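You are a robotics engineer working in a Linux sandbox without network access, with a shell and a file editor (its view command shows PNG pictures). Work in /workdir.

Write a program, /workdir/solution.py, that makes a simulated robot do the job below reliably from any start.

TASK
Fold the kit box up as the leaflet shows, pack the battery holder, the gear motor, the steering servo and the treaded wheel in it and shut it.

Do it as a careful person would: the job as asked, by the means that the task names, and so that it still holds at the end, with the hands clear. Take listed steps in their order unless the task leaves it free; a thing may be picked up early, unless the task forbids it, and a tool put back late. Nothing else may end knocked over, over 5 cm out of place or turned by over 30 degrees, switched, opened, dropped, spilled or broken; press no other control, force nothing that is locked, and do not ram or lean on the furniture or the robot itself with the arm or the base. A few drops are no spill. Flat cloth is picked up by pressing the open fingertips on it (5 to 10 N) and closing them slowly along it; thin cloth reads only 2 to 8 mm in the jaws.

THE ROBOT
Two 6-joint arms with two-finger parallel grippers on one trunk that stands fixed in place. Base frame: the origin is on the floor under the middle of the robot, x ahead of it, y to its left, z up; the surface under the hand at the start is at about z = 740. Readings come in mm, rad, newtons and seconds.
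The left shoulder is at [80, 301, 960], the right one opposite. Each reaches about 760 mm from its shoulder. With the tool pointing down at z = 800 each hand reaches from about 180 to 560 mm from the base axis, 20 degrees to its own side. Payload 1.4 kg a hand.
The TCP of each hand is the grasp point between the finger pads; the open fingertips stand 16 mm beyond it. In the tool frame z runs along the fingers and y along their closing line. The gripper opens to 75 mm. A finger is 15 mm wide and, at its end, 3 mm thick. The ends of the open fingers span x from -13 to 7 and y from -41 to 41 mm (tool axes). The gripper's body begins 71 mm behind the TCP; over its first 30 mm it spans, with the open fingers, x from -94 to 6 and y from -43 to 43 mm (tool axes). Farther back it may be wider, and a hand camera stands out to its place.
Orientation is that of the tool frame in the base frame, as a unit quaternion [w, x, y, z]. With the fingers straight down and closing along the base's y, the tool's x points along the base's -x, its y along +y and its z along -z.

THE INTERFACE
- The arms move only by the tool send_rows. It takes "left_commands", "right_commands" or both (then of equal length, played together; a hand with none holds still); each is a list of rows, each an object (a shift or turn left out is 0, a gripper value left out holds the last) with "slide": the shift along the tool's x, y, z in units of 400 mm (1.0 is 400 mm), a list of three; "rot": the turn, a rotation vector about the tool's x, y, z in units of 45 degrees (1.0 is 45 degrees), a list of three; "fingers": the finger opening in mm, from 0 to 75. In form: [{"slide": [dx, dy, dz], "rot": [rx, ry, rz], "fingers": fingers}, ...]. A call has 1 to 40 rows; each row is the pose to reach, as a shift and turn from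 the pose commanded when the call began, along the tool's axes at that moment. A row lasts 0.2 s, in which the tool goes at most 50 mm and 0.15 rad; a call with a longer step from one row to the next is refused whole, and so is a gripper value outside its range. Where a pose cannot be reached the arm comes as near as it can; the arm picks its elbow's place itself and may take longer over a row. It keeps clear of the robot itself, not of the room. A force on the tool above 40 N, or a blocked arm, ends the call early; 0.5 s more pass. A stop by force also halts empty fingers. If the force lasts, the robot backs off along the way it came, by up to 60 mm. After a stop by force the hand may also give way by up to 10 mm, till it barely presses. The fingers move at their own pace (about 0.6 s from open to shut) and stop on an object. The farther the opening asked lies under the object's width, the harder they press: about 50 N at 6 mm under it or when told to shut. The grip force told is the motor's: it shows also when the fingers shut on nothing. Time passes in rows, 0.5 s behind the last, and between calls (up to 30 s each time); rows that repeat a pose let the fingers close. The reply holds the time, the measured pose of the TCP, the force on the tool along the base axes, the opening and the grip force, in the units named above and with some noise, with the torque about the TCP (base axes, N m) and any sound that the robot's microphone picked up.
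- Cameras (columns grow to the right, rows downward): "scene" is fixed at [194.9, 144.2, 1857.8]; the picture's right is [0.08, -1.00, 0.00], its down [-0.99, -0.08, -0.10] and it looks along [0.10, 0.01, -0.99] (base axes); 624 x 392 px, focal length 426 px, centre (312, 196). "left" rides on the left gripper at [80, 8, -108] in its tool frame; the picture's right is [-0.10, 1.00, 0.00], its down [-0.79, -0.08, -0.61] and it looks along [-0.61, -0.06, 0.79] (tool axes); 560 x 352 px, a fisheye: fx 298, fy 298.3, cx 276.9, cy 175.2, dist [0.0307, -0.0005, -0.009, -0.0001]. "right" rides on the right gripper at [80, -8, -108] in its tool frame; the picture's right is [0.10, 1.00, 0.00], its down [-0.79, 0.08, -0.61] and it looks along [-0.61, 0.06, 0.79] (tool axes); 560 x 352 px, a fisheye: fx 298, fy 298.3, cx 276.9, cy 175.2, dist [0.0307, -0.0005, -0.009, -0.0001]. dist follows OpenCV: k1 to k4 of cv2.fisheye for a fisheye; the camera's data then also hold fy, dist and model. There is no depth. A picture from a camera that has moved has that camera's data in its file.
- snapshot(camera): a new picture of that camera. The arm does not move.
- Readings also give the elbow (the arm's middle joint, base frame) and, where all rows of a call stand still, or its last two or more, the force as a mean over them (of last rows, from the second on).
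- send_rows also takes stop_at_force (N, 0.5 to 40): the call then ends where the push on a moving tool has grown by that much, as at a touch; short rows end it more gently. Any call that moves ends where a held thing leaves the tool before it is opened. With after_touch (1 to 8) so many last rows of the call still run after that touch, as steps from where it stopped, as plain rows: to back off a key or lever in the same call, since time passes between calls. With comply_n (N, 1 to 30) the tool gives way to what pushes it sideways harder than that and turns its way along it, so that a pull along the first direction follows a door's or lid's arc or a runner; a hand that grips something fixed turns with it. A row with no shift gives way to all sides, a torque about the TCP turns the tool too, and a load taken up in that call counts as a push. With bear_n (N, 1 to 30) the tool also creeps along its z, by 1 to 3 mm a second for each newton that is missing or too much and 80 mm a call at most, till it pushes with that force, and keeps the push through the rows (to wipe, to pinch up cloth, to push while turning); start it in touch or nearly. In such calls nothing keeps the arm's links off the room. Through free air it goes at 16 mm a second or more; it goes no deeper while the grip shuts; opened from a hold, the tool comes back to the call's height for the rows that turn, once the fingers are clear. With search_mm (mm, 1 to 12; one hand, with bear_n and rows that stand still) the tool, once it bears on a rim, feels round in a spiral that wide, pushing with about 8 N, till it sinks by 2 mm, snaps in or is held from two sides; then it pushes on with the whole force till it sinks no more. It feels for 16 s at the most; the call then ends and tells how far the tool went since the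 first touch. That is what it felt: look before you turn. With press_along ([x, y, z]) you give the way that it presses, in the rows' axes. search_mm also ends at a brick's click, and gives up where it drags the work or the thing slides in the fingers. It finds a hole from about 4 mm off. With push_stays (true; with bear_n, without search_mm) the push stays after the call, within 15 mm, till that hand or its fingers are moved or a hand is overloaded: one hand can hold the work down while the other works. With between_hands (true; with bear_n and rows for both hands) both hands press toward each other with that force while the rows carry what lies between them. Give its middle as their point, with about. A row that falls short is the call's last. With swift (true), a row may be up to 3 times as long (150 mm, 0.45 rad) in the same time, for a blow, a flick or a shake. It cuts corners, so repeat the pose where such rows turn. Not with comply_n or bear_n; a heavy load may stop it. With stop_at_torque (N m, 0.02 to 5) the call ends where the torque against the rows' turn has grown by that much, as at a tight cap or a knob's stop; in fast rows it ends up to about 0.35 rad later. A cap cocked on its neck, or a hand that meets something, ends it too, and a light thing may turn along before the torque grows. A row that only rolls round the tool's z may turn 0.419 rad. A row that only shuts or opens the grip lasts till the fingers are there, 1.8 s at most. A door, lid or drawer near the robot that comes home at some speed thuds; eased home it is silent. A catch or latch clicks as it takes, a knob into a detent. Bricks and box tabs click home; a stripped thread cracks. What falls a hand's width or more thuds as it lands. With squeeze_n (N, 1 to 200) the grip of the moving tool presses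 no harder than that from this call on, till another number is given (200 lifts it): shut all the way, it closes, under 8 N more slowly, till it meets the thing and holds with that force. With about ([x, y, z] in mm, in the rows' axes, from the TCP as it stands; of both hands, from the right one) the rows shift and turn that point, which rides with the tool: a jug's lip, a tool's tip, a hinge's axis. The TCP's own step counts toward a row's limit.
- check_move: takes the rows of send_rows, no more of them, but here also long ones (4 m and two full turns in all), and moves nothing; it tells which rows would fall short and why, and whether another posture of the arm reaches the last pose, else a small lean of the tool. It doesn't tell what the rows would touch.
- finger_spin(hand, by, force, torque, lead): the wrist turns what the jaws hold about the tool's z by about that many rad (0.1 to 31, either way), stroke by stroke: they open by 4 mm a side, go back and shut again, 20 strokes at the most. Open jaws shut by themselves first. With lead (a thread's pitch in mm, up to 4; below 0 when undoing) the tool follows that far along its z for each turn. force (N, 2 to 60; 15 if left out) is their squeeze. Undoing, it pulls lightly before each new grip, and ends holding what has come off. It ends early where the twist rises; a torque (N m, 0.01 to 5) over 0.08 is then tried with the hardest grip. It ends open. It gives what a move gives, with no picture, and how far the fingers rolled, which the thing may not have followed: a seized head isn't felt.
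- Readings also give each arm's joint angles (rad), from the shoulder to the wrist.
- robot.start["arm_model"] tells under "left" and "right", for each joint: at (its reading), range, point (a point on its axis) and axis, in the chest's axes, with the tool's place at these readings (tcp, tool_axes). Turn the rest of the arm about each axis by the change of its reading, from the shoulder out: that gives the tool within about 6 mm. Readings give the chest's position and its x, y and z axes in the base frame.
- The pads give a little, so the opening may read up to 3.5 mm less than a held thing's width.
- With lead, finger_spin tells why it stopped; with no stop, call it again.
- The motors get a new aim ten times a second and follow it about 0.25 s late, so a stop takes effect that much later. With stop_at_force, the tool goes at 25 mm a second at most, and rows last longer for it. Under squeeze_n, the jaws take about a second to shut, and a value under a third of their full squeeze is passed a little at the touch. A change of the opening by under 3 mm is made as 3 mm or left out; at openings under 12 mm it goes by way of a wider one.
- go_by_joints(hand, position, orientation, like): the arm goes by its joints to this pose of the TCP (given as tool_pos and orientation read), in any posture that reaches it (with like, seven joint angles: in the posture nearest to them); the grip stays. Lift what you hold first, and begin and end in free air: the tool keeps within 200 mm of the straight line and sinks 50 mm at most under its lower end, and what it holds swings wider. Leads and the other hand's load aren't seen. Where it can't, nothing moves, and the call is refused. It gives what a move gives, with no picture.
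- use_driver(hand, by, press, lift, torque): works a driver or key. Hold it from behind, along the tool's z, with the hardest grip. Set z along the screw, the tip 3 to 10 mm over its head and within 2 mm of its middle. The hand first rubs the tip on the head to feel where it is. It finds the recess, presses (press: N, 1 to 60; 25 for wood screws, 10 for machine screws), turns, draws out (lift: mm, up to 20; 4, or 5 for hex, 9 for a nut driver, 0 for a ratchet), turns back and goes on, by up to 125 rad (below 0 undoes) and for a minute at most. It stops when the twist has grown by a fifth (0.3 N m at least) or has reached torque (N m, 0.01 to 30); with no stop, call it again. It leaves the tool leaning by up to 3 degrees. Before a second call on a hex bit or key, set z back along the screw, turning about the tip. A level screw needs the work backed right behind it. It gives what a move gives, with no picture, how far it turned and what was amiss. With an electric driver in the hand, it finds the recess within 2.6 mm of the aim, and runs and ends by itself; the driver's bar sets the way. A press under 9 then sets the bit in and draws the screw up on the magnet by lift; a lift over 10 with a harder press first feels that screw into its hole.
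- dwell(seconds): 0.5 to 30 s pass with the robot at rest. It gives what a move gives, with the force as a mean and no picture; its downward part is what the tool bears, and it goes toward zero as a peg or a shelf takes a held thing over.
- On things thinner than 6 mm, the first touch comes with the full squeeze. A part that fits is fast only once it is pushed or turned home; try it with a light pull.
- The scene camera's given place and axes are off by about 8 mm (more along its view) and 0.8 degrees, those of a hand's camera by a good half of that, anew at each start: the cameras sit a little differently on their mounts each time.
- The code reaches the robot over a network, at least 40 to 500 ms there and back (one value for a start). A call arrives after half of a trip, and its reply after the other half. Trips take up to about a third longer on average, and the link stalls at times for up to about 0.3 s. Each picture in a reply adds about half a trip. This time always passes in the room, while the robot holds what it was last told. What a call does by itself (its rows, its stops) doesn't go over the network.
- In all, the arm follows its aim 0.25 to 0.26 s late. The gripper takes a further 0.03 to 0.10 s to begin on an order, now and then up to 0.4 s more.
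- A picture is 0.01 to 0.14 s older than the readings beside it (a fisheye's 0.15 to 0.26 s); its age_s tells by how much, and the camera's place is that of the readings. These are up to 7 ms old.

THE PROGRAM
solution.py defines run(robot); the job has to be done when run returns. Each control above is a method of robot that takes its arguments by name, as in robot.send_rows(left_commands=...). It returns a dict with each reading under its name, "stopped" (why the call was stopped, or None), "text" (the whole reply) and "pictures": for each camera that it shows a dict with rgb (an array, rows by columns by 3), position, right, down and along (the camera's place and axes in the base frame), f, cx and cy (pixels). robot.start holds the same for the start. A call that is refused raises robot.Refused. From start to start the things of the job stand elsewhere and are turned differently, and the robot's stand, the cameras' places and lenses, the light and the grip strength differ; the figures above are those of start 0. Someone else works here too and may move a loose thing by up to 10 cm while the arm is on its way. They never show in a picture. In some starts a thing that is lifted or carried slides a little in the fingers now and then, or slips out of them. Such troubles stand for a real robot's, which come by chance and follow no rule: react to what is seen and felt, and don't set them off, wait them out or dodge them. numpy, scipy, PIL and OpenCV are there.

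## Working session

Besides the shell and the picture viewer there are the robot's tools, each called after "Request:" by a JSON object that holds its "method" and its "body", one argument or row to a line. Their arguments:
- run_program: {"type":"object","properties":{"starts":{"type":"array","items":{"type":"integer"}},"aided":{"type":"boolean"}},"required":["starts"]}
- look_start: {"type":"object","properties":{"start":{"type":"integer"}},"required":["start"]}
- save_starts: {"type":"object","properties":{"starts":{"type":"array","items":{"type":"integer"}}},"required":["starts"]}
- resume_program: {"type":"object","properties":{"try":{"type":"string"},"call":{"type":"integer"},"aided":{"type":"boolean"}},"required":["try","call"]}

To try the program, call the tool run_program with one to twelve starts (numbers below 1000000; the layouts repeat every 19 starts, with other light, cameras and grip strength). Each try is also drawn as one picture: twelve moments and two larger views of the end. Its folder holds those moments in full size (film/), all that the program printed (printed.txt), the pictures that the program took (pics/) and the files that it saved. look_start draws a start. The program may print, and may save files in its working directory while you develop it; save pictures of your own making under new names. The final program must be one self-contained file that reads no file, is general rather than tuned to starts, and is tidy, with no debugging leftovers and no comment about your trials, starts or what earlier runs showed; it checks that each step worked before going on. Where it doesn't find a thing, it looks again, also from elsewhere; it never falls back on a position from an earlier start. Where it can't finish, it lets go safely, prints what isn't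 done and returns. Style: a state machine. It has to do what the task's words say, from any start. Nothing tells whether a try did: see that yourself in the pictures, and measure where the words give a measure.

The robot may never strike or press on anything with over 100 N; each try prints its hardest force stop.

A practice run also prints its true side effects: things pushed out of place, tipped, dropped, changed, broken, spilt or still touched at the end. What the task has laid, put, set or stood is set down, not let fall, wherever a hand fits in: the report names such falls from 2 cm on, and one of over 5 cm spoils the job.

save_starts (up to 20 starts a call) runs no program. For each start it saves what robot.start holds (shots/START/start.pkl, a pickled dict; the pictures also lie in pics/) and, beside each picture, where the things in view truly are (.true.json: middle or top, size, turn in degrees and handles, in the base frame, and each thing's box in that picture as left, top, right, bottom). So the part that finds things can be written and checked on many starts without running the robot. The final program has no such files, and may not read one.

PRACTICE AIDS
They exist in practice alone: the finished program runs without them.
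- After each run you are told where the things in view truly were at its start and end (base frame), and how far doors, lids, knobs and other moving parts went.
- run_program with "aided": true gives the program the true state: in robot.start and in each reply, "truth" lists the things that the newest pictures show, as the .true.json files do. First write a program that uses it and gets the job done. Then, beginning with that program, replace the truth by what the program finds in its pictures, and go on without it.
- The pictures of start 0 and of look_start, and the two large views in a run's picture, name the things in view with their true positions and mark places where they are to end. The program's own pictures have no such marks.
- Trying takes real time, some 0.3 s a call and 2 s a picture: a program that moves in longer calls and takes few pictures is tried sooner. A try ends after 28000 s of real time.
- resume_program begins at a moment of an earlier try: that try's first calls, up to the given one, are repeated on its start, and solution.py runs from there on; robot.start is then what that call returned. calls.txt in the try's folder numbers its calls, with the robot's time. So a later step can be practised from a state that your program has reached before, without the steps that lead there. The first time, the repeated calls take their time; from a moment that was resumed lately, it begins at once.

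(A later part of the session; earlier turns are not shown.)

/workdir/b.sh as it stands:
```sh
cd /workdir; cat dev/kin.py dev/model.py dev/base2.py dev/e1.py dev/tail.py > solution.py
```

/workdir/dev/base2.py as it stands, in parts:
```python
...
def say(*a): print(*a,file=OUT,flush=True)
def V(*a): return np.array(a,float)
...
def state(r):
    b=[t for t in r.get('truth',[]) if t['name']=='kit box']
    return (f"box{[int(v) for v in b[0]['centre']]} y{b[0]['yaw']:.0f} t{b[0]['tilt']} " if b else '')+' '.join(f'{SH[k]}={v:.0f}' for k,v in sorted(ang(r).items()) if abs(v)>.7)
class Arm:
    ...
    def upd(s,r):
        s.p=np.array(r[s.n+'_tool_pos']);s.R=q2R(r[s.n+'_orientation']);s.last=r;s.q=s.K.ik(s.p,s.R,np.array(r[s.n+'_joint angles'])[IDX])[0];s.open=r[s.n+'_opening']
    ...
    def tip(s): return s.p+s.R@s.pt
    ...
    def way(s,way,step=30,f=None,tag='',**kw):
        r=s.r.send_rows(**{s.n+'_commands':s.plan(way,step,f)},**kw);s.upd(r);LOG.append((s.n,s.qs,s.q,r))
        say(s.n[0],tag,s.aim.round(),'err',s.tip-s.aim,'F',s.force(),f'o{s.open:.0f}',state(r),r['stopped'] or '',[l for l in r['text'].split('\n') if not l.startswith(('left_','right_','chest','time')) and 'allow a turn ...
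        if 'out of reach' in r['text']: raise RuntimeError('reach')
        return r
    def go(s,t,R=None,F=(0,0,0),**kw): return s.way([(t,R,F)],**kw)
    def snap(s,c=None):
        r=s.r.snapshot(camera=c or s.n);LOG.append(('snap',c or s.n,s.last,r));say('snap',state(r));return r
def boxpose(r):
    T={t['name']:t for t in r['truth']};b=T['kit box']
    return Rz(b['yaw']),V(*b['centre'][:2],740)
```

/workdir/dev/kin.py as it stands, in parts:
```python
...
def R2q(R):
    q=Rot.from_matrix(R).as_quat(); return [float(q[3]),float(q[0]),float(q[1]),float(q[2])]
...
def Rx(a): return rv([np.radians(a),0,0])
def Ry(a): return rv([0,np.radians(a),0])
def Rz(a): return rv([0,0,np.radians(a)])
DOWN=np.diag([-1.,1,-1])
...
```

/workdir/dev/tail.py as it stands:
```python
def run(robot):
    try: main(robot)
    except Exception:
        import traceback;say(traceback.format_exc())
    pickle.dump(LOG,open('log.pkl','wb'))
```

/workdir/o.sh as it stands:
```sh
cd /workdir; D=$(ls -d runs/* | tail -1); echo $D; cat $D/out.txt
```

Request:
{"method": "run_program", "body": {
  "starts": [9],
  "aided": true
}}

```text
start 9: the program ran to its end; ended at 54 s after 36 calls; force stops 0; side effects: kit box is still touched; kit box left side is still touched; picture: runs/012_start9/film.png
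truly, at the start (base frame, mm): kit box middle [418.0, -112.0, 742.0], turned 1.0 degrees; battery holder middle [367.0, -378.0, 749.0], turned 114.0 degrees; kit box inside top [418.0, -110.0, 743.0], turned 1.0 degrees; gear motor middle [481.0, 283.0, 749.0], turned 23.0 degrees; steering servo middle [623.0, 207.0, 749.0], turned 88.0 degrees; treaded wheel middle [544.0, -383.0, 749.0], turned -37.0 degrees; kit box left front ear middle [310.0, -221.0, 742.0], turned to 0.0 degrees (shut 90.0, open 0.0); kit box wall top middle [421.0, -245.0, 742.0], turned to 0.0 degrees (shut 90.0, open 0.0); kit box front wall middle [420.0, -218.0, 742.0], turned to 0.0 degrees (shut 90.0, open 0.0); kit box inner wall middle [422.0, -272.0, 742.0], turned to 0.0 degrees (shut 90.0, open 0.0); kit box left side middle [308.0, -114.0, 742.0], turned to -0.0 degrees (shut 90.0, open 0.0); kit box left lid wing middle [314.0, 96.0, 741.0], turned to 0.0 degrees (shut 90.0, open 0.0); kit box left back ear middle [306.0, -9.0, 742.0], turned to -0.0 degrees (shut 90.0, open 0.0); kit box lid middle [415.0, 94.0, 741.0], turned to 0.1 degrees (shut 90.0, open 0.0); kit box right front ear middle [531.0, -217.0, 742.0], turned to 0.0 degrees (shut 90.0, open 0.0); kit box back wall middle [416.0, -6.0, 742.0], turned to -0.1 degrees (shut 90.0, open 0.0)
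truly, at the end (base frame, mm): kit box middle [419.0, -113.0, 741.0], turned 1.0 degrees; battery holder middle [367.0, -378.0, 749.0], turned 114.0 degrees; kit box inside top [419.0, -111.0, 743.0], turned 1.0 degrees; gear motor middle [481.0, 283.0, 749.0], turned 23.0 degrees; steering servo middle [623.0, 207.0, 749.0], turned 88.0 degrees; treaded wheel middle [544.0, -383.0, 749.0], turned -37.0 degrees; kit box left side middle [309.0, -115.0, 741.0], turned to -0.0 degrees (shut 90.0, open 0.0); kit box left front ear middle [311.0, -222.0, 743.0], turned to 3.7 degrees (shut 90.0, open 0.0); kit box left back ear middle [307.0, -10.0, 742.0], turned to 0.1 degrees (shut 90.0, open 0.0); kit box back wall middle [417.0, -7.0, 741.0], turned to 0.0 degrees (shut 90.0, open 0.0); kit box front wall middle [421.0, -219.0, 742.0], turned to 0.0 degrees (shut 90.0, open 0.0); kit box wall top middle [422.0, -246.0, 742.0], turned to -0.0 degrees (shut 90.0, open 0.0); kit box inner wall middle [422.0, -273.0, 742.0], turned to -0.0 degrees (shut 90.0, open 0.0); kit box left lid wing middle [315.0, 95.0, 742.0], turned to 0.0 degrees (shut 90.0, open 0.0); kit box lid middle [416.0, 93.0, 742.0], turned to -0.0 degrees (shut 90.0, open 0.0); kit box right side middle [530.0, -111.0, 742.0], turned to -0.0 degrees (shut 90.0, open 0.0)
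truly, parts that move: kit box left front ear turns from 90 (shut) to 0 (open) degrees: 0 at the start, 0 to 19.3 on the way, 3.7 at the end; kit box wall top turns from 90 (shut) to 0 (open) degrees: 0 at the start, 0 to 0 on the way, -0 at the end; kit box front wall turns from 90 (shut) to 0 (open) degrees: 0 at the start, 0 to 0 on the way, 0 at the end; kit box inner wall turns from 90 (shut) to 0 (open) degrees: 0 at the start, 0 to 0 on the way, -0 at the end; kit box left side turns from 90 (shut) to 0 (open) degrees: -0 at the start, -0.1 to -0 on the way, -0 at the end; kit box left lid wing turns from 90 (shut) to 0 (open) degrees: 0 at the start, 0 to 0 on the way, 0 at the end; kit box left back ear turns from 90 (shut) to 0 (open) degrees: -0 at the start, -0 to 0.1 on the way, 0.1 at the end; kit box lid turns from 90 (shut) to 0 (open) degrees: 0.1 at the start, -0 to 0.1 on the way, -0 at the end
```

```bash
sh /workdir/o.sh
```

```text
runs/012_start9
r  [ 311. -264.  830.] err [-3.3  0.8 -2.2] F [ 0.4 -0.8  2.9] o40 box[418, -112, 742] y1 t0   
l  [332. -73. 800.] err [-1.7 -0.3 -2.2] F [-0.1  0.5  1.1] o70 box[418, -112, 742] y1 t0   
l  [332. -73. 742.] err [-1.6 -2.   7.3] F [ 0.7 -0.8 -2.5] o70 box[420, -113, 742] y1 t0   
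l  [332. -73. 742.] err [-4.  -0.5  3.2] F [  1.2  -0.9 -17.9] o70 box[420, -113, 742] y1 t0   
r (12, 2) [ 311. -259.  748.] err [-2.1  0.6 -2.1] F [ 0.2 -0.2  1.1] o40 box[420, -113, 742] y1 t0   
r  [ 311. -257.  740.] err [-2.3 -0.8  0.7] F [ 0.2  0.3 -3.2] o40 box[420, -113, 742] y1 t0   
r  [ 310. -252.  741.] err [-2.2 -4.9 -0.1] F [ 0.1  3.1 -3.3] o40 box[420, -113, 742] y1 t0   
r 3 [ 310. -252.  744.] err [-2.3 -1.1  0.1] F [ 0.3  2.3 -0.1] o40 box[420, -113, 742] y1 t0 Lfe=2  
r 6 [ 310. -252.  747.] err [-2.4 -1.3  0. ] F [ 0.2  2.3 -0.1] o40 box[420, -113, 742] y1 t0 Lfe=5  
r 9 [ 310. -252.  750.] err [-1.9 -1.  -0.3] F [ 0.2  2.3 -0.2] o40 box[420, -113, 742] y1 t0 Lfe=8  
r 12 [ 310. -252.  753.] err [1.  5.5 1. ] F [ 0.1  1.1 -0.6] o40 box[420, -113, 742] y1 t0   
r 16 [ 310. -252.  757.] err [1.7 5.9 0.9] F [-0.   0.9 -0.1] o40 box[420, -113, 742] y1 t0   
r 20 [ 310. -252.  761.] err [2.7 6.2 1.3] F [-0.1  0.8 -0.3] o40 box[420, -113, 742] y1 t0   
r  [ 311. -259.  770.] err [ 1.6 -0.3  0.7] F [-0.2  0.1  0.4] o40 box[420, -113, 742] y1 t0   
r (12, 3) [ 311. -259.  748.] err [-2.5 -1.7 -1.9] F [0.2 0.2 1.4] o40 box[420, -113, 742] y1 t0   
r  [ 311. -257.  740.] err [-3.1 -2.4  0.8] F [ 0.3  0.6 -2.1] o40 box[420, -113, 742] y1 t0   
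r  [ 310. -252.  741.] err [-3.2 -5.7  0.2] F [ 0.3  4.3 -3. ] o40 box[420, -113, 742] y1 t0   
r 3 [ 310. -252.  744.] err [-3.4 -0.6 -0.6] F [0.4 3.2 0.6] o40 box[420, -113, 741] y1 t0 Lfe=2  
r 6 [ 310. -252.  747.] err [-3.4 -0.7 -0.5] F [0.4 3.2 1. ] o40 box[420, -113, 741] y1 t0 Lfe=5  
r 9 [ 310. -252.  750.] err [-3.5 -0.7 -0.8] F [0.4 3.2 0.7] o40 box[420, -113, 742] y1 t0 Lfe=8  
r 12 [ 310. -252.  753.] err [-3.2  0.   0. ] F [ 0.4  3.1 -0.7] o40 box[420, -113, 742] y1 t0 Lfe=12  
r 16 [ 310. -252.  757.] err [-3.4  0.7  0.1] F [0.4 2.9 0.1] o40 box[420, -113, 742] y1 t0 Lfe=16  
r 20 [ 310. -252.  761.] err [-3.2  1.7 -0. ] F [0.4 2.7 0.1] o40 box[420, -113, 742] y1 t0 Lfe=19  
snap box[420, -113, 742] y1 t0 Lfe=19
r  [ 310. -229.  765.] err [ 0.8 -0.6  2. ] F [-0.1  0.3 -1.4] o75 box[420, -113, 741] y1 t0 Lfe=4  
r (-110, 25) [ 305. -224.  765.] err [-0.1 -0.7  0.3] F [-0.   0.1  1.1] o75 box[420, -113, 741] y1 t0 Lfe=4  
r (-135, 25) [ 305. -249.  765.] err [-0.3 -0.1  0.3] F [ 0.   0.1 -0.5] o75 box[420, -113, 741] y1 t0 Lfe=4  
r (-100, 30) [ 305. -214.  770.] err [ 0.6 -9.7  3.2] F [-0.2  2.1 -2.9] o74 box[420, -113, 741] y1 t0 Lfe=4  
r (-90, 30) [ 305. -204.  770.] err [  0.4 -20.6   5.1] F [-0.2  4.1 -4.6] o74 box[420, -113, 741] y1 t0 Lfe=4  
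r (-80, 30) [ 304. -194.  770.] err [  0.2 -31.8   7.6] F [-0.2  6.1 -4.7] o73 box[420, -113, 741] y1 t0 Lfe=4  
r (-90, 30) [ 305. -204.  770.] err [  0.7 -22.    6.4] F [-0.3  4.5 -4.9] o74 box[420, -113, 741] y1 t0 Lfe=4  
r (-100, 30) [ 305. -214.  770.] err [  0.1 -10.5   4. ] F [-0.2  2.3 -3.5] o75 box[420, -113, 741] y1 t0 Lfe=4  
r (-110, 30) [ 305. -224.  770.] err [-2.5 -1.5  2.2] F [ 0.2  0.5 -1.9] o75 box[420, -113, 741] y1 t0 Lfe=4  
r (-135, 25) [ 305. -249.  765.] err [-0.2 -0.3  0.8] F [-0.  -0.1  0.6] o75 box[420, -113, 741] y1 t0 Lfe=4  
r (-80, 30) [ 304. -194.  770.] err [  0.3 -34.3   4.2] F [-0.3  6.5 -3.5] o73 box[420, -113, 741] y1 t0 Lfe=4  
r (-60, 30) [ 304. -174.  770.] err [  0.4 -55.8   7.7] F [ 0.1 10.4  0.3] o73 box[419, -113, 741] y1 t0 Lfe=4  ['right hand out of reach, approached as far as the arm can: row 3 (row 3: the arm would meet the other arm; short by 5.0 mm and 0.0 rad)']
Traceback (most recent call last):
  File "solution.py", line 128, in run
    try: main(robot)
         ~~~~^^^^^^^
  File "solution.py", line 121, in main
    R.go(W(-115,y,z),step=6,tag=(y,z))
    ~~~~^^^^^^^^^^^^^^^^^^^^^^^^^^^^^^
  File "solution.py", line 94, in go
    def go(s,t,R=None,F=(0,0,0),**kw): return s.way([(t,R,F)],**kw)
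                                              ~~~~~^^^^^^^^^^^^^^^^
  File "solution.py", line 92, in way
    if 'out of reach' in r['text']: raise RuntimeError('reach')
                                    ^^^^^^^^^^^^^^^^^^^^^^^^^^^
RuntimeError: reach
```

```bash
cd /workdir; cat > dev/e1.py <<'E'
def main(robot):
    L=Arm(robot,'left');R=Arm(robot,'right')
    B,b=boxpose(robot.start);W=lambda *p:B@V(*p)+b
    R.go(W(-110,-150,90),B@Rx(15)@DOWN,f=30)
    Q=Rz(-70)@Ry(-28)@DOWN
    L.go(W(-70,100,60),Q,f=70);L.go(W(-70,100,2),step=10);L.go(L.aim,F=(0,0,-15))
    R.pt=V(1,-16.5,16);F=4
    Q=B@Rx(12)@DOWN
    R.way([(W(-110,-145,30),Q),(W(-110,-145,8),)],step=15)
    R.go(W(-110,-143,0),F=(0,0,-2),step=4);z=R.tip[2]-740
    arc=lambda a,F:(W(-110,-80-58*np.cos(np.radians(a)),z+58*np.sin(np.radians(a))),None,F*V(0,np.cos(np.radians(a)),-np.sin(np.radians(a))))
    R.way([(W(-110,-138,z),None,(0,1,-2)),arc(0,1),arc(0,F)],step=2)
    for a in (10,20,30,40,50,60): R.way([arc(a,F)],step=2,tag=a)
    R.way([arc(60,-1)],step=2)
    R.pt=V(1,3,16)
    R.way([(W(-110,-150,60),),(W(-110,-150,30),)],f=0);R.snap()
    for y,z in ((-110,30),(-100,30),(-90,30),(-80,30),(-85,30),(-90,30),(-100,30),(-135,30),(-80,30),(-70,30),(-60,30),(-80,30),(-135,30)):
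        R.go(W(-115,y,z),step=6,tag=(y,z))
    say(state(robot.dwell(seconds=15)))
    for y,z in ((-60,30),(-50,25),(-135,25),(-50,25),(-40,20),(-35,12),(-40,25),(-80,30),(-135,25)):
        R.go(W(-115,y,z),step=6,tag=(y,z))
    R.snap()
    for k in range(3): say(state(robot.dwell(seconds=20)))
E
sh b.sh
```

```text
(no output)
```

Request:
{"method": "run_program", "body": {
  "starts": [9],
  "aided": true
}}

```text
start 9: the program ran to its end; ended at 150 s after 43 calls; force stops 0; side effects: kit box back is still touched; kit box left back ear is still touched; picture: runs/013_start9/film.png
truly, at the start (base frame, mm): kit box middle [418.0, -112.0, 742.0], turned 1.0 degrees; battery holder middle [367.0, -378.0, 749.0], turned 114.0 degrees; kit box inside top [418.0, -110.0, 743.0], turned 1.0 degrees; gear motor middle [481.0, 283.0, 749.0], turned 23.0 degrees; steering servo middle [623.0, 207.0, 749.0], turned 88.0 degrees; treaded wheel middle [544.0, -383.0, 749.0], turned -37.0 degrees; kit box left front ear middle [310.0, -221.0, 742.0], turned to 0.0 degrees (shut 90.0, open 0.0); kit box wall top middle [421.0, -245.0, 742.0], turned to 0.0 degrees (shut 90.0, open 0.0); kit box front wall middle [420.0, -218.0, 742.0], turned to 0.0 degrees (shut 90.0, open 0.0); kit box inner wall middle [422.0, -272.0, 742.0], turned to 0.0 degrees (shut 90.0, open 0.0); kit box left side middle [308.0, -114.0, 742.0], turned to -0.0 degrees (shut 90.0, open 0.0); kit box left lid wing middle [314.0, 96.0, 741.0], turned to 0.0 degrees (shut 90.0, open 0.0); kit box left back ear middle [306.0, -9.0, 742.0], turned to -0.0 degrees (shut 90.0, open 0.0); kit box lid middle [415.0, 94.0, 741.0], turned to 0.1 degrees (shut 90.0, open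 0.0); kit box right front ear middle [531.0, -217.0, 742.0], turned to 0.0 degrees (shut 90.0, open 0.0); kit box back wall middle [416.0, -6.0, 742.0], turned to -0.1 degrees (shut 90.0, open 0.0)
truly, at the end (base frame, mm): kit box middle [419.0, -113.0, 742.0], turned 1.0 degrees; battery holder middle [367.0, -378.0, 749.0], turned 114.0 degrees; kit box inside top [419.0, -111.0, 743.0], turned 1.0 degrees; gear motor middle [481.0, 283.0, 749.0], turned 23.0 degrees; steering servo middle [623.0, 207.0, 749.0], turned 88.0 degrees; treaded wheel middle [544.0, -383.0, 749.0], turned -37.0 degrees; kit box left back ear middle [307.0, -10.0, 741.0], turned to -0.0 degrees (shut 90.0, open 0.0); kit box left front ear middle [311.0, -223.0, 744.0], turned to 4.8 degrees (shut 90.0, open 0.0); kit box back wall middle [417.0, -7.0, 741.0], turned to -0.0 degrees (shut 90.0, open 0.0); kit box left lid wing middle [315.0, 94.0, 742.0], turned to 0.0 degrees (shut 90.0, open 0.0); kit box left side middle [309.0, -115.0, 741.0], turned to -0.0 degrees (shut 90.0, open 0.0); kit box lid middle [415.0, 93.0, 742.0], turned to 0.0 degrees (shut 90.0, open 0.0); kit box wall top middle [422.0, -246.0, 742.0], turned to -0.0 degrees (shut 90.0, open 0.0); kit box inner wall middle [423.0, -273.0, 742.0], turned to -0.0 degrees (shut 90.0, open 0.0); kit box front wall middle [422.0, -219.0, 742.0], turned to -0.0 degrees (shut 90.0, open 0.0); kit box right back ear middle [528.0, -5.0, 742.0], turned to 0.0 degrees (shut 90.0, open 0.0)
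truly, parts that move: kit box left front ear turns from 90 (shut) to 0 (open) degrees: 0 at the start, 0 to 17.5 on the way, 4.8 at the end; kit box wall top turns from 90 (shut) to 0 (open) degrees: 0 at the start, 0 to 0 on the way, -0 at the end; kit box front wall turns from 90 (shut) to 0 (open) degrees: 0 at the start, 0 to 0 on the way, -0 at the end; kit box inner wall turns from 90 (shut) to 0 (open) degrees: 0 at the start, 0 to 0 on the way, -0 at the end; kit box left side turns from 90 (shut) to 0 (open) degrees: -0 at the start, -0 to -0 on the way, -0 at the end; kit box left lid wing turns from 90 (shut) to 0 (open) degrees: 0 at the start, 0 to 0 on the way, 0 at the end; kit box left back ear turns from 90 (shut) to 0 (open) degrees: -0 at the start, -0 to -0 on the way, -0 at the end; kit box lid turns from 90 (shut) to 0 (open) degrees: 0.1 at the start, -0 to 0.1 on the way, 0 at the end
```

```bash
sh /workdir/o.sh | sed 's/box\[[^]]*\] y[-0-9]* t0//'
```

```text
runs/013_start9
r  [ 311. -264.  830.] err [-3.8  1.2 -2.5] F [ 0.5 -1.1  3.7] o30    
l  [346. -13. 800.] err [-1.8 -0.2 -1.9] F [-0.2  0.8  1.7] o70    
l  [346. -13. 742.] err [-0.4  0.3  6. ] F [ 1.3 -1.8 -4.5] o70    
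l  [346. -13. 742.] err [-3.4  1.5  2.3] F [  1.4  -1.5 -19.6] o70    
r  [ 311. -259.  748.] err [-1.7  0.9 -3.4] F [ 0.2 -0.3  1.4] o30    
r  [ 311. -257.  740.] err [-1.5 -1.4  1. ] F [ 0.1  0.5 -3.7] o30    
r  [ 310. -252.  741.] err [-1.7  0.5  0.8] F [ 0.2  4.1 -1.6] o31    
r 10 [ 310. -251.  751.] err [-1.5 -0.  -1.4] F [0.1 3.8 0. ] o31  Lfe=8  
r 20 [ 310. -248.  761.] err [-1.2 -0.7 -1.1] F [ 0.1  3.7 -0.1] o31  Lfe=18  
r 30 [ 310. -244.  770.] err [ 1.8 10.6 -0. ] F [ 0.   1.1 -0.5] o30  Lfe=5  
r 40 [ 310. -238.  778.] err [ 2.2  9.9 -0.2] F [-0.1  0.9 -1.5] o30  Lfe=5  
r 50 [ 310. -231.  785.] err [ 2.2  8.8 -1.9] F [-0.2  0.2 -0.9] o30  Lfe=5  
r 60 [ 310. -223.  791.] err [ 1.9  6.8 -3. ] F [-0.2  0.1 -0.9] o30  Lfe=5  
r  [ 310. -223.  791.] err [ 0.3 -0.   1.5] F [ 0.  -0.2  0.6] o30  Lfe=5  
r  [ 311. -264.  770.] err [-0.6 -1.  -1.2] F [-0. -0.  1.] o0  Lfe=5  
snap  Lfe=5
r (-110, 30) [ 305. -224.  770.] err [-0.6  0.8 -0.2] F [ 0.1 -0.3  0.8] o0  Lfe=5  
r (-100, 30) [ 305. -214.  770.] err [1.5 0.3 1.6] F [-0.1  0.4 -1.6] o0  Lfe=5  
r (-90, 30) [ 305. -204.  770.] err [2.3 1.2 0.7] F [-0.2 -0.2  0.1] o0  Lfe=5  
r (-80, 30) [ 304. -194.  770.] err [-0.2 -0.2 -2. ] F [-0.1 -0.2  0.8] o0  Lfe=5  
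r (-85, 30) [ 305. -199.  770.] err [-3.1 -0.3 -2.8] F [ 0.3 -0.5  2.1] o0  Lfe=5  
r (-90, 30) [ 305. -204.  770.] err [-2.4 -0.5 -2.6] F [ 0.2 -0.4  1.8] o0  Lfe=5  
r (-100, 30) [ 305. -214.  770.] err [-1.8 -0.5  0.4] F [ 0.2  0.2 -0.4] o0  Lfe=5  
r (-135, 30) [ 305. -249.  770.] err [-1.6 -1.4 -0.1] F [0.1 0.2 0.3] o0  Lfe=5  
r (-80, 30) [ 304. -194.  770.] err [ 0.3 -0.4 -1.1] F [-0.1 -0.   0.4] o0  Lfe=5  
r (-70, 30) [ 304. -184.  770.] err [ 0.3 -0.6 -1.4] F [-0.1  0.1 -0.1] o0  Lfe=5  
r (-60, 30) [ 304. -174.  770.] err [-0.1 -0.4 -1.2] F [-0.   0.1 -0.2] o0  Lfe=5  
r (-80, 30) [ 304. -194.  770.] err [-0.7 -1.   1.3] F [ 0.1  0.5 -1.1] o0  Lfe=5  
r (-135, 30) [ 305. -249.  770.] err [ 0.2 -0.5  0.4] F [ 0.   0.3 -0.8] o0  Lfe=5  
 Lfe=5
r (-60, 30) [ 304. -174.  770.] err [-1.3 -0.1 -1.1] F [ 0.2 -0.1  0.5] o0  Lfe=5  
r (-50, 25) [ 304. -164.  765.] err [-0.9  0.8 -0.9] F [ 0.2 -0.2  0.5] o0  Lfe=5  
r (-135, 25) [ 305. -249.  765.] err [-1.8 -0.5  0. ] F [0.2 0.1 0.2] o0  Lfe=5  
r (-50, 25) [ 304. -164.  765.] err [ 1.2  1.1 -1.5] F [-0.1 -0.4  1.1] o0  Lfe=5  
r (-40, 20) [ 304. -154.  760.] err [-0.7 -0.3 -0.4] F [ 0.  0. -0.] o0  Lfe=5  
r (-35, 12) [ 304. -149.  752.] err [-0.2  1.  -0.8] F [ 0.1 -0.4  1.1] o0  Lfe=5  
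r (-40, 25) [ 304. -154.  765.] err [1.9 0.3 0.5] F [-0.2  0.6 -1.9] o0  Lfe=5  
r (-80, 30) [ 304. -194.  770.] err [-0.4 -0.1 -0.4] F [-0.  -0.3  0.8] o0  Lfe=5  
r (-135, 25) [ 305. -249.  765.] err [-4.   0.2 -1.1] F [ 0.5 -0.5  2.3] o0  Lfe=5  
snap  Lfe=5
 Lfe=5
 Lfe=5
 Lfe=5
```

```bash
cd /workdir; cat >> dev/base2.py <<'E'
def sync(h,dz=0):
    r=h.r.go_by_joints(hand=h.n,position=[float(v) for v in h.p+[0,0,dz]],orientation=R2q(h.R));h.cp=h.p+[0,0,dz];h.cR=h.R;h.dp=h.cp.copy();h.dR=h.R;h.upd(r);h.qd=h.q.copy();h.F=np.zeros(3)
E
cat > dev/e1.py <<'E'
def main(robot):
    L=Arm(robot,'left');R=Arm(robot,'right')
    B,b=boxpose(robot.start);W=lambda *p:B@V(*p)+b
    R.pt=V(1,-16.5,16)
    Q=B@Rx(35)@DOWN
    R.way([(W(-110,-145,30),Q),(W(-110,-145,8),)],step=15,f=30)
    R.go(W(-110,-143,0),F=(0,0,-1),step=4);z=R.tip[2]-740
    R.go(W(-110,-132,z),F=(0,2,0),step=2)
    R.go(W(-110,-122,z+3),F=(0,1,0),step=2);R.snap()
    R.go(W(-110,-115,20),step=2)
    R.go(W(-110,-100,25),B@Rx(12)@DOWN,step=4)
    R.go(W(-110,-145,70))
    R.pt=V(1,3,16)
    R.way([(W(-110,-150,60),),(W(-110,-150,20),)],f=0);R.snap()
    for y,z in ((-110,20),(-100,30),(-90,30),(-80,30),(-85,30),(-90,30),(-100,30),(-135,30),(-80,30),(-70,30),(-60,30),(-80,30),(-135,30)):
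        R.go(W(-115,y,z),step=6,tag=(y,z))
    say(state(robot.dwell(seconds=15)))
    for y,z in ((-60,30),(-50,25),(-135,25),(-50,25),(-40,20),(-35,12),(-40,25),(-80,30),(-135,25)):
        R.go(W(-115,y,z),step=6,tag=(y,z))
    for k in range(3): say(state(robot.dwell(seconds=20)))
    R.pt=V(1,0,16)
    for P in ((-20,-110,3),(-20,-230,0)):
        R.way([(R.aim+[0,0,60],),(W(*P)+[0,0,80],B@DOWN),(W(*P),)]);R.go(R.aim,F=(0,0,-4));t=R.tip
        for F in (2,3,4,5,6): R.go(t,F=(F,0,-4),tag=F)
        R.go(R.tip)
E
sed -i 's/cat $D\/out.txt/cat $D\/out.txt | sed "s\/\\. \/ \/g;s\/\\.]\/]\/g;s\/  *\/ \/g;s\/\\[ \/[\/g"/' o.sh; sh b.sh; tail -2 runs/013_start9/calls.txt
```

```text
42 129.0 s dwell
43 149.8 s dwell
```

Request:
{"method": "resume_program", "body": {
  "try": "013_start9",
  "call": 15,
  "aided": true
}}

```text
start 9: the program ran to its end; ended at 186 s after 52 calls; force stops 0; side effects: kit box back is still touched; kit box left back ear is still touched; picture: runs/014_start9/film.png
truly, at the start (base frame, mm): kit box middle [418.0, -112.0, 742.0], turned 1.0 degrees; battery holder middle [367.0, -378.0, 749.0], turned 114.0 degrees; kit box inside top [418.0, -110.0, 743.0], turned 1.0 degrees; gear motor middle [481.0, 283.0, 749.0], turned 23.0 degrees; steering servo middle [623.0, 207.0, 749.0], turned 88.0 degrees; treaded wheel middle [544.0, -383.0, 749.0], turned -37.0 degrees; kit box left front ear middle [310.0, -221.0, 742.0], turned to 0.0 degrees (shut 90.0, open 0.0); kit box wall top middle [421.0, -245.0, 742.0], turned to 0.0 degrees (shut 90.0, open 0.0); kit box front wall middle [420.0, -218.0, 742.0], turned to 0.0 degrees (shut 90.0, open 0.0); kit box inner wall middle [422.0, -272.0, 742.0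], turned to 0.0 degrees (shut 90.0, open 0.0); kit box left side middle [308.0, -114.0, 742.0], turned to -0.0 degrees (shut 90.0, open 0.0); kit box left lid wing middle [314.0, 96.0, 741.0], turned to 0.0 degrees (shut 90.0, open 0.0); kit box left back ear middle [306.0, -9.0, 742.0], turned to -0.0 degrees (shut 90.0, open 0.0); kit box lid middle [415.0, 94.0, 741.0], turned to 0.1 degrees (shut 90.0, open 0.0); kit box right front ear middle [531.0, -217.0, 742.0], turned to 0.0 degrees (shut 90.0, open 0.0); kit box back wall middle [416.0, -6.0, 742.0], turned to -0.1 degrees (shut 90.0, open 0.0)
truly, at the end (base frame, mm): kit box middle [420.0, -113.0, 742.0], turned 1.0 degrees; battery holder middle [367.0, -378.0, 749.0], turned 114.0 degrees; kit box inside top [420.0, -111.0, 743.0], turned 1.0 degrees; gear motor middle [481.0, 283.0, 749.0], turned 23.0 degrees; steering servo middle [623.0, 207.0, 749.0], turned 88.0 degrees; treaded wheel middle [544.0, -383.0, 749.0], turned -37.0 degrees; kit box left back ear middle [307.0, -10.0, 741.0], turned to -0.0 degrees (shut 90.0, open 0.0); kit box back wall middle [417.0, -7.0, 741.0], turned to -0.0 degrees (shut 90.0, open 0.0); kit box inner wall middle [424.0, -273.0, 742.0], turned to 0.1 degrees (shut 90.0, open 0.0); kit box wall top middle [423.0, -246.0, 742.0], turned to 0.3 degrees (shut 90.0, open 0.0); kit box left lid wing middle [314.0, 94.0, 742.0], turned to 0.0 degrees (shut 90.0, open 0.0); kit box left side middle [309.0, -115.0, 741.0], turned to -0.0 degrees (shut 90.0, open 0.0); kit box lid middle [415.0, 94.0, 742.0], turned to 0.0 degrees (shut 90.0, open 0.0); kit box front wall middle [423.0, -218.0, 742.0], turned to -0.0 degrees (shut 90.0, open 0.0); kit box left front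 ear middle [312.0, -222.0, 750.0], turned to 16.1 degrees (shut 90.0, open 0.0); kit box right back ear middle [528.0, -5.0, 742.0], turned to 0.8 degrees (shut 90.0, open 0.0)
truly, parts that move: kit box left front ear turns from 90 (shut) to 0 (open) degrees: 0 at the start, 0 to 41.7 on the way, 16.1 at the end; kit box wall top turns from 90 (shut) to 0 (open) degrees: 0 at the start, 0 to 0.3 on the way, 0.3 at the end; kit box front wall turns from 90 (shut) to 0 (open) degrees: 0 at the start, 0 to 0 on the way, -0 at the end; kit box inner wall turns from 90 (shut) to 0 (open) degrees: 0 at the start, 0 to 0.1 on the way, 0.1 at the end; kit box left side turns from 90 (shut) to 0 (open) degrees: -0 at the start, -0 to -0 on the way, -0 at the end; kit box left lid wing turns from 90 (shut) to 0 (open) degrees: 0 at the start, 0 to 0 on the way, 0 at the end; kit box left back ear turns from 90 (shut) to 0 (open) degrees: -0 at the start, -0 to -0 on the way, -0 at the end; kit box lid turns from 90 (shut) to 0 (open) degrees: 0.1 at the start, -0 to 0.1 on the way, 0 at the end
```

```bash
sh /workdir/o.sh | sed 's/box\[[^]]*\] y[-0-9]* t0//'
```

```text
runs/014_start9
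r [312 -260 748] err [-3.8 0.2 -3.7] F [0.2 0.2 -0.4] o30  Lfe=5 
r [312 -258 740] err [-3 -0.6 3.7] F [0.4 2.3 -5.8] o30  Lfe=5 
r [311 -247 744] err [-3.1 -1.7 1 ] F [-0.1 3.9 -3.5] o30  Lfe=6 
r [311 -237 747] err [-2.1 -5.2 -2.5] F [-0.1 2.8 -1 ] o30  Lfe=15 
snap  Lfe=15
r [311 -230 760] err [-2.7 -9 -6.2] F [0.1 2.3 0.2] o30  Lfe=25 
r [311 -215 765] err [-2.2 -21.6 -0.1] F [-0.2 4.7 -1.3] o31  Lfe=42 
r [312 -260 810] err [-3.3 -0.9 -1.5] F [0.2 -0.2 1.3] o30  Lfe=18 Rbe=1 
r [312 -265 760] err [-6.9 -0.1 -4.1] F [0.5 -0.7 3 ] o0  Lfe=18 Rbe=1 
snap  Lfe=18 Rbe=1
r (-110, 20) [306 -225 760] err [-3.4 -22.2 -4 ] F [-0.2 4.9 -0.7] o0  Lfe=17 Rbe=1 
r (-100, 30) [306 -215 770] err [-3.3 -27.3 -2 ] F [-0.2 6.6 -4.1] o0  Lfe=29 Rbe=1 
r (-90, 30) [306 -205 770] err [-3.3 -37.2 -2.6] F [-0.3 8.5 -3.4] o0  Lfe=29 Rbe=1 
r (-80, 30) [305 -195 770] err [-3.6 -47 -3.3] F [-0.6 10.7 -4.4] o0  Lfe=28 Rbe=1 
r (-85, 30) [306 -200 770] err [-3.4 -43.6 -5.1] F [-0.4 10 -1.6] o0  Lfe=26 Rbe=1 
r (-90, 30) [306 -205 770] err [-3.5 -38.7 -4.7] F [-0.3 8.9 -1.8] o0  Lfe=27 Rbe=1 
r (-100, 30) [306 -215 770] err [-3.3 -28.3 -3.2] F [-0.1 6.5 -1.7] o0  Lfe=28 Rbe=1 
r (-135, 30) [306 -250 770] err [-3.8 -0.4 -1.5] F [0.1 -0.3 1.1] o0  Lfe=19 Rbe=1 
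r (-80, 30) [305 -195 770] err [-3.7 0.4 -3.9] F [0.2 -0.8 1.6] o0  Lfe=19 Rbe=1 
r (-70, 30) [305 -185 770] err [-4.6 -0.1 -3.1] F [0.2 -0.6 1.1] o0  Lfe=19 Rbe=1 
r (-60, 30) [305 -175 770] err [-5.4 0.4 -3.3] F [0.4 -0.9 1.6] o0  Lfe=19 Rbe=1 
r (-80, 30) [305 -195 770] err [-4.7 0.4 -2.1] F [0.3 -0.5 0.4] o0  Lfe=19 Rbe=1 
r (-135, 30) [306 -250 770] err [-5.7 0.2 -2.4] F [0.5 -0.5 1.7] o0  Lfe=19 Rbe=1 
 Lfe=19 Rbe=1
r (-60, 30) [305 -175 770] err [-6 -0.5 -3.2] F [0.3 -0.9 1.9] o0  Lfe=19 Rbe=1 
r (-50, 25) [305 -165 765] err [-6.1 -0 -3 ] F [0.4 -1.1 2.2] o0  Lfe=19 Rbe=1 
r (-135, 25) [306 -250 765] err [-5.5 -0.9 -2.6] F [0.3 -0 0.2] o0  Lfe=17 Rbe=1 
r (-50, 25) [305 -165 765] err [-5.1 0.6 -3.4] F [0.5 -1.2 2.8] o0  Lfe=17 Rbe=1 
r (-40, 20) [305 -155 760] err [-4.8 0.7 -2.6] F [0.4 -1 1.9] o0  Lfe=17 Rbe=1 
r (-35, 12) [305 -150 752] err [-4.7 0.8 -2.8] F [0.4 -1 1.9] o0  Lfe=17 Rbe=1 
r (-40, 25) [305 -155 765] err [-2.5 -0.6 -1.5] F [0 0 -0.8] o0  Lfe=17 Rbe=1 
r (-80, 30) [305 -195 770] err [-5.1 -1 -2.7] F [0.3 -0.3 0.7] o0  Lfe=17 Rbe=1 
r (-135, 25) [306 -250 765] err [-6.9 0.3 -4.5] F [0.6 -0.9 3.3] o0  Lfe=16 Rbe=1 
 Lfe=16 Rbe=1
 Lfe=16 Rbe=1
 Lfe=16 Rbe=1
r [401 -223 743] err [-5.3 0.8 -0.1] F [0.6 -0.3 -0.2] o0  Lfe=16 
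r [401 -223 743] err [-5.3 0.6 -0.2] F [0.5 -0.2 -3.7] o0  Lfe=16 
r 2 [396 -223 743] err [0.8 0.3 0.3] F [1.9 -0.1 -3.4] o0  Lfe=16 
r 3 [396 -223 743] err [1.2 -0.2 -0 ] F [2.8 0 -3.5] o0  Lfe=16 
r 4 [396 -223 743] err [1.6 0.1 0.1] F [3.8 -0 -3 ] o0  Lfe=16 
r 5 [396 -223 743] err [1.9 0.1 -0.1] F [4.7 -0 -3.2] o0  Lfe=16 
r 6 [396 -223 743] err [2.9 -0.6 -0.2] F [5.6 0.1 -2.6] o0  Lfe=16 
r [399 -223 743] err [2.3 0 0.2] F [-0.3 -0.1 0.5] o0  Lfe=16 
r [403 -343 740] err [-7.5 -1.9 -0.4] F [0.8 0.4 1.7] o0  Lfe=16 Rbe=1 
r [403 -343 740] err [-7.9 -2.4 -0.8] F [0.8 0.4 -2.7] o0  Lfe=16 Rbe=1 
r 2 [395 -346 739] err [0.8 -0.4 0.3] F [2 0 -5.2] o0  Lfe=16 Rbe=1 
r 3 [395 -346 739] err [1.1 -0.6 0.5] F [2.9 0.1 -3.7] o0  Lfe=16 Rbe=1 
r 4 [395 -346 739] err [1.4 -0.4 0.4] F [3.9 0 -3.9] o0  Lfe=16 Rbe=1 
r 5 [395 -346 739] err [1.9 0.3 0.1] F [4.8 -0.1 -3.7] o0  Lfe=16 Rbe=1 
r 6 [395 -346 739] err [2.2 -0.2 0.2] F [5.8 -0 -3.6] o0  Lfe=16 Rbe=1 
r [397 -346 739] err [5.8 -1.6 -0 ] F [-0.5 0.1 -0.5] o0  Lfe=16 Rbe=1 
```

```bash
cd /workdir
cat > dev/e1.py <<'E'
def main(robot):
    L=Arm(robot,'left');R=Arm(robot,'right');sync(R,40)
    B,b=boxpose(robot.start);W=lambda *p:B@V(*p)+b
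    R.pt=V(1,3,16)
    Q=B@Rx(45)@DOWN
    R.way([(W(-110,-155,40),Q),(W(-110,-145,6),)],step=15,f=0)
    R.go(W(-110,-127,6),step=4)
    arc=lambda a,r=48:(W(-110,-78-r*np.cos(np.radians(a-2)),1.5+r*np.sin(np.radians(a-2))),)
    a0=10
    for top,back in ((60,15),(90,25),(120,40),(145,50),(165,60)):
        if top>130: R.go(R.aim,B@Rx(15 if top<150 else -5)@DOWN)
        for a in list(np.linspace(a0,top,5))[1:]+[top-10,top-20,back]:
            R.way([arc(x) for x in np.linspace(a0,a,int(abs(a-a0)/6)+2)[1:]],tag=round(a));a0=a
    R.snap()
    for k in range(3): say(state(robot.dwell(seconds=20)))
E
sh b.sh; tail -1 runs/014_start9/calls.txt
```

```text
67 185.5 s send_rows
```

Request:
{"method": "resume_program", "body": {
  "try": "014_start9",
  "call": 46,
  "aided": true
}}

```text
start 9: the program ran to its end; ended at 229 s after 44 calls; force stops 0; side effects: kit box back is still touched; kit box left back ear is still touched; picture: runs/015_start9/film.png
truly, at the start (base frame, mm): kit box middle [418.0, -112.0, 742.0], turned 1.0 degrees; battery holder middle [367.0, -378.0, 749.0], turned 114.0 degrees; kit box inside top [418.0, -110.0, 743.0], turned 1.0 degrees; gear motor middle [481.0, 283.0, 749.0], turned 23.0 degrees; steering servo middle [623.0, 207.0, 749.0], turned 88.0 degrees; treaded wheel middle [544.0, -383.0, 749.0], turned -37.0 degrees; kit box left front ear middle [310.0, -221.0, 742.0], turned to 0.0 degrees (shut 90.0, open 0.0); kit box wall top middle [421.0, -245.0, 742.0], turned to 0.0 degrees (shut 90.0, open 0.0); kit box front wall middle [420.0, -218.0, 742.0], turned to 0.0 degrees (shut 90.0, open 0.0); kit box inner wall middle [422.0, -272.0, 742.0], turned to 0.0 degrees (shut 90.0, open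 0.0); kit box left side middle [308.0, -114.0, 742.0], turned to -0.0 degrees (shut 90.0, open 0.0); kit box left lid wing middle [314.0, 96.0, 741.0], turned to 0.0 degrees (shut 90.0, open 0.0); kit box left back ear middle [306.0, -9.0, 742.0], turned to -0.0 degrees (shut 90.0, open 0.0); kit box lid middle [415.0, 94.0, 741.0], turned to 0.1 degrees (shut 90.0, open 0.0); kit box right front ear middle [531.0, -217.0, 742.0], turned to 0.0 degrees (shut 90.0, open 0.0); kit box back wall middle [416.0, -6.0, 742.0], turned to -0.1 degrees (shut 90.0, open 0.0)
truly, at the end (base frame, mm): kit box middle [419.0, -113.0, 742.0], turned 1.0 degrees; battery holder middle [367.0, -378.0, 749.0], turned 114.0 degrees; kit box inside top [419.0, -111.0, 743.0], turned 1.0 degrees; steering servo middle [623.0, 207.0, 749.0], turned 88.0 degrees; treaded wheel middle [544.0, -383.0, 749.0], turned -37.0 degrees; kit box left front ear middle [311.0, -195.0, 771.0], turned to 86.6 degrees (shut 90.0, open 0.0); kit box left back ear middle [307.0, -10.0, 741.0], turned to -0.0 degrees (shut 90.0, open 0.0); kit box back wall middle [417.0, -7.0, 741.0], turned to -0.0 degrees (shut 90.0, open 0.0); kit box left lid wing middle [315.0, 94.0, 742.0], turned to 0.0 degrees (shut 90.0, open 0.0); kit box left side middle [309.0, -115.0, 741.0], turned to -0.0 degrees (shut 90.0, open 0.0); kit box lid middle [415.0, 93.0, 742.0], turned to 0.0 degrees (shut 90.0, open 0.0); kit box front wall middle [422.0, -219.0, 742.0], turned to 0.0 degrees (shut 90.0, open 0.0); kit box wall top middle [422.0, -246.0, 742.0], turned to -0.0 degrees (shut 90.0, open 0.0); kit box inner wall middle [423.0, -273.0, 742.0], turned to -0.0 degrees (shut 90.0, open 0.0); kit box right back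 ear middle [528.0, -5.0, 742.0], turned to 0.8 degrees (shut 90.0, open 0.0); kit box right lid wing middle [515.0, 99.0, 742.0], turned to 0.0 degrees (shut 90.0, open 0.0)
truly, parts that move: kit box left front ear turns from 90 (shut) to 0 (open) degrees: 0 at the start, 0 to 165 on the way, 86.6 at the end; kit box wall top turns from 90 (shut) to 0 (open) degrees: 0 at the start, 0 to 0 on the way, -0 at the end; kit box front wall turns from 90 (shut) to 0 (open) degrees: 0 at the start, 0 to 0 on the way, 0 at the end; kit box inner wall turns from 90 (shut) to 0 (open) degrees: 0 at the start, 0 to 0 on the way, -0 at the end; kit box left side turns from 90 (shut) to 0 (open) degrees: -0 at the start, -0 to -0 on the way, -0 at the end; kit box left lid wing turns from 90 (shut) to 0 (open) degrees: 0 at the start, 0 to 0 on the way, 0 at the end; kit box left back ear turns from 90 (shut) to 0 (open) degrees: -0 at the start, -0 to 0.1 on the way, -0 at the end; kit box lid turns from 90 (shut) to 0 (open) degrees: 0.1 at the start, 0 to 0.1 on the way, 0 at the end
```

```bash
sh /workdir/o.sh | sed 's/box\[[^]]*\] y[-0-9]* t0//'
```

```text
runs/015_start9
r [312 -260 746] err [-2.5 -0.7 2.6] F [0.4 1.1 -1.3] o0  Lfe=17 Rbe=1 
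r [311 -242 746] err [2.8 -4.3 2.8] F [-0 3 -2.7] o0  Lfe=17 Rbe=1 
r 22 [311 -238 758] err [-2.1 -0.3 -0.5] F [0.2 0.2 0.1] o0  Lfe=24 Rbe=1 
r 35 [311 -233 768] err [-1.7 -1.7 -1 ] F [0 0.8 -0.2] o0  Lfe=33 Rbe=1 
r 48 [311 -227 776] err [-1.3 -1.7 -0.8] F [0.3 0.8 -0.2] o0  Lfe=43 Rbe=1 
r 60 [311 -218 782] err [-0.3 -2.6 -1.7] F [0.4 0.9 0.2] o0  Lfe=52 Rbe=1 
r 50 [311 -225 777] err [-0 -2.2 -1.5] F [0.3 1 -0.4] o0  Lfe=45 Rbe=1 
r 40 [311 -231 771] err [-0.6 -1.6 -1.3] F [0.2 0.8 -0.3] o0  Lfe=38 Rbe=1 
r 15 [311 -240 752] err [-0.5 -0.2 -0.1] F [-0 -0.2 0.5] o0  Lfe=24 Rbe=1 
r 34 [311 -234 767] err [-1.1 -0.3 -1.1] F [-0 -0.4 0.8] o0  Lfe=33 Rbe=1 
r 52 [311 -223 779] err [-0.5 -0.8 -1.2] F [0 -0.5 1.2] o0  Lfe=48 Rbe=1 
r 71 [311 -210 786] err [-0.5 -2 -1.6] F [-0 0.2 0.8] o0  Lfe=63 Rbe=1 
r 90 [310 -195 789] err [-0.1 -2.6 -1.8] F [-0.1 0.5 0.6] o0  Lfe=83 Rbe=1 
r 80 [311 -203 788] err [-0.2 -1.8 -2.9] F [0.2 0.2 0.7] o0  Lfe=74 Rbe=1 
r 70 [311 -211 786] err [-0.1 -1.5 -2.6] F [0.2 0.4 0.3] o0  Lfe=63 Rbe=1 
r 25 [311 -237 760] err [-0.3 0.4 -0.1] F [-0.2 -0.5 0.4] o0  Lfe=40 Rbe=1 
r 49 [311 -226 776] err [-1.8 0.3 -0.9] F [-0.1 -0.5 0.7] o0  Lfe=46 Rbe=1 
r 72 [311 -209 787] err [-0.6 -1.1 -1.1] F [0.2 0.4 0 ] o0  Lfe=66 Rbe=1 
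r 96 [310 -189 789] err [-0.6 -0.8 -1.7] F [0.1 -0.3 0.9] o0  Lfe=93 Rbe=1 
r 120 [310 -170 784] err [-3.1 -1.3 -1.7] F [0.2 0.1 0.6] o0  Lfe=120 Rbe=1 
r 110 [310 -178 787] err [0.1 -2.1 -0.2] F [0 1.2 -0.7] o0  Lfe=108 Rbe=1 
r 100 [310 -186 789] err [0.6 -2.5 -0.7] F [-0.3 1.6 -1 ] o0  Lfe=97 Rbe=1 
r 40 [311 -231 771] err [0.5 0.5 -0.3] F [-0.3 -0.6 0.5] o0  Lfe=61 Rbe=1 
r [311 -231 771] err [-4.6 0.1 -0.7] F [0.6 -0.6 2.6] o0  Lfe=61 Rbe=1 
r 66 [311 -214 785] err [1.3 -0.2 -0.1] F [-0.1 0.3 -0.5] o0  Lfe=68 Rbe=1 
r 92 [310 -192 789] err [1.4 -0.5 0.3] F [-0.1 0.5 -0.8] o0  Lfe=90 Rbe=1 
r 119 [310 -171 784] err [-0.3 -0.7 -1.6] F [0.1 -0 0.9] o0  Lfe=118 Rbe=1 
r 145 [310 -155 770] err [-0.7 -1.2 -1.1] F [0.2 0.1 0.8] o0  Lfe=145 Rbe=1 
r 135 [310 -160 777] err [-0.1 -0.7 0.6] F [0.3 0.4 0.1] o0  Lfe=135 Rbe=1 
r 125 [310 -167 782] err [3.6 0.7 1.7] F [-0.2 0.2 -0.6] o0  Lfe=125 Rbe=1 
r 50 [311 -225 777] err [-2.7 1 -1.5] F [0.4 -0.7 1.9] o0  Lfe=75 Rbe=1 
r [311 -225 777] err [-1.2 0.3 -1 ] F [0.1 -0 1 ] o0  Lfe=75 Rbe=1 
r 79 [311 -204 788] err [0.1 -0.4 -0 ] F [-0 0 0.8] o0  Lfe=84 Rbe=1 
r 108 [310 -180 788] err [-1.7 -0.2 -1.4] F [0.2 0 1.1] o0  Lfe=108 Rbe=1 
r 136 [310 -159 776] err [-2 -1.1 0.4] F [0.2 0.2 -0.7] o0  Lfe=135 Rbe=1 
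r 165 [310 -147 756] err [-1.7 -0.8 0.2] F [0.2 0 -0.2] o0  Lfe=165 Rbe=1 
r 155 [310 -150 763] err [0.6 -0.6 2.3] F [-0.1 0.1 -2.5] o0  Lfe=154 Rbe=1 
r 145 [310 -155 770] err [-1.6 -0.8 0.6] F [0.2 -0 1.1] o0  Lfe=146 Rbe=1 
r 60 [311 -218 782] err [0.2 -1.3 1.5] F [-0.1 0.2 -0.4] o0  Lfe=87 Rbe=1 
snap  Lfe=87 Rbe=1
 Lfe=87 Rbe=1
 Lfe=87 Rbe=1
 Lfe=87 Rbe=1
```

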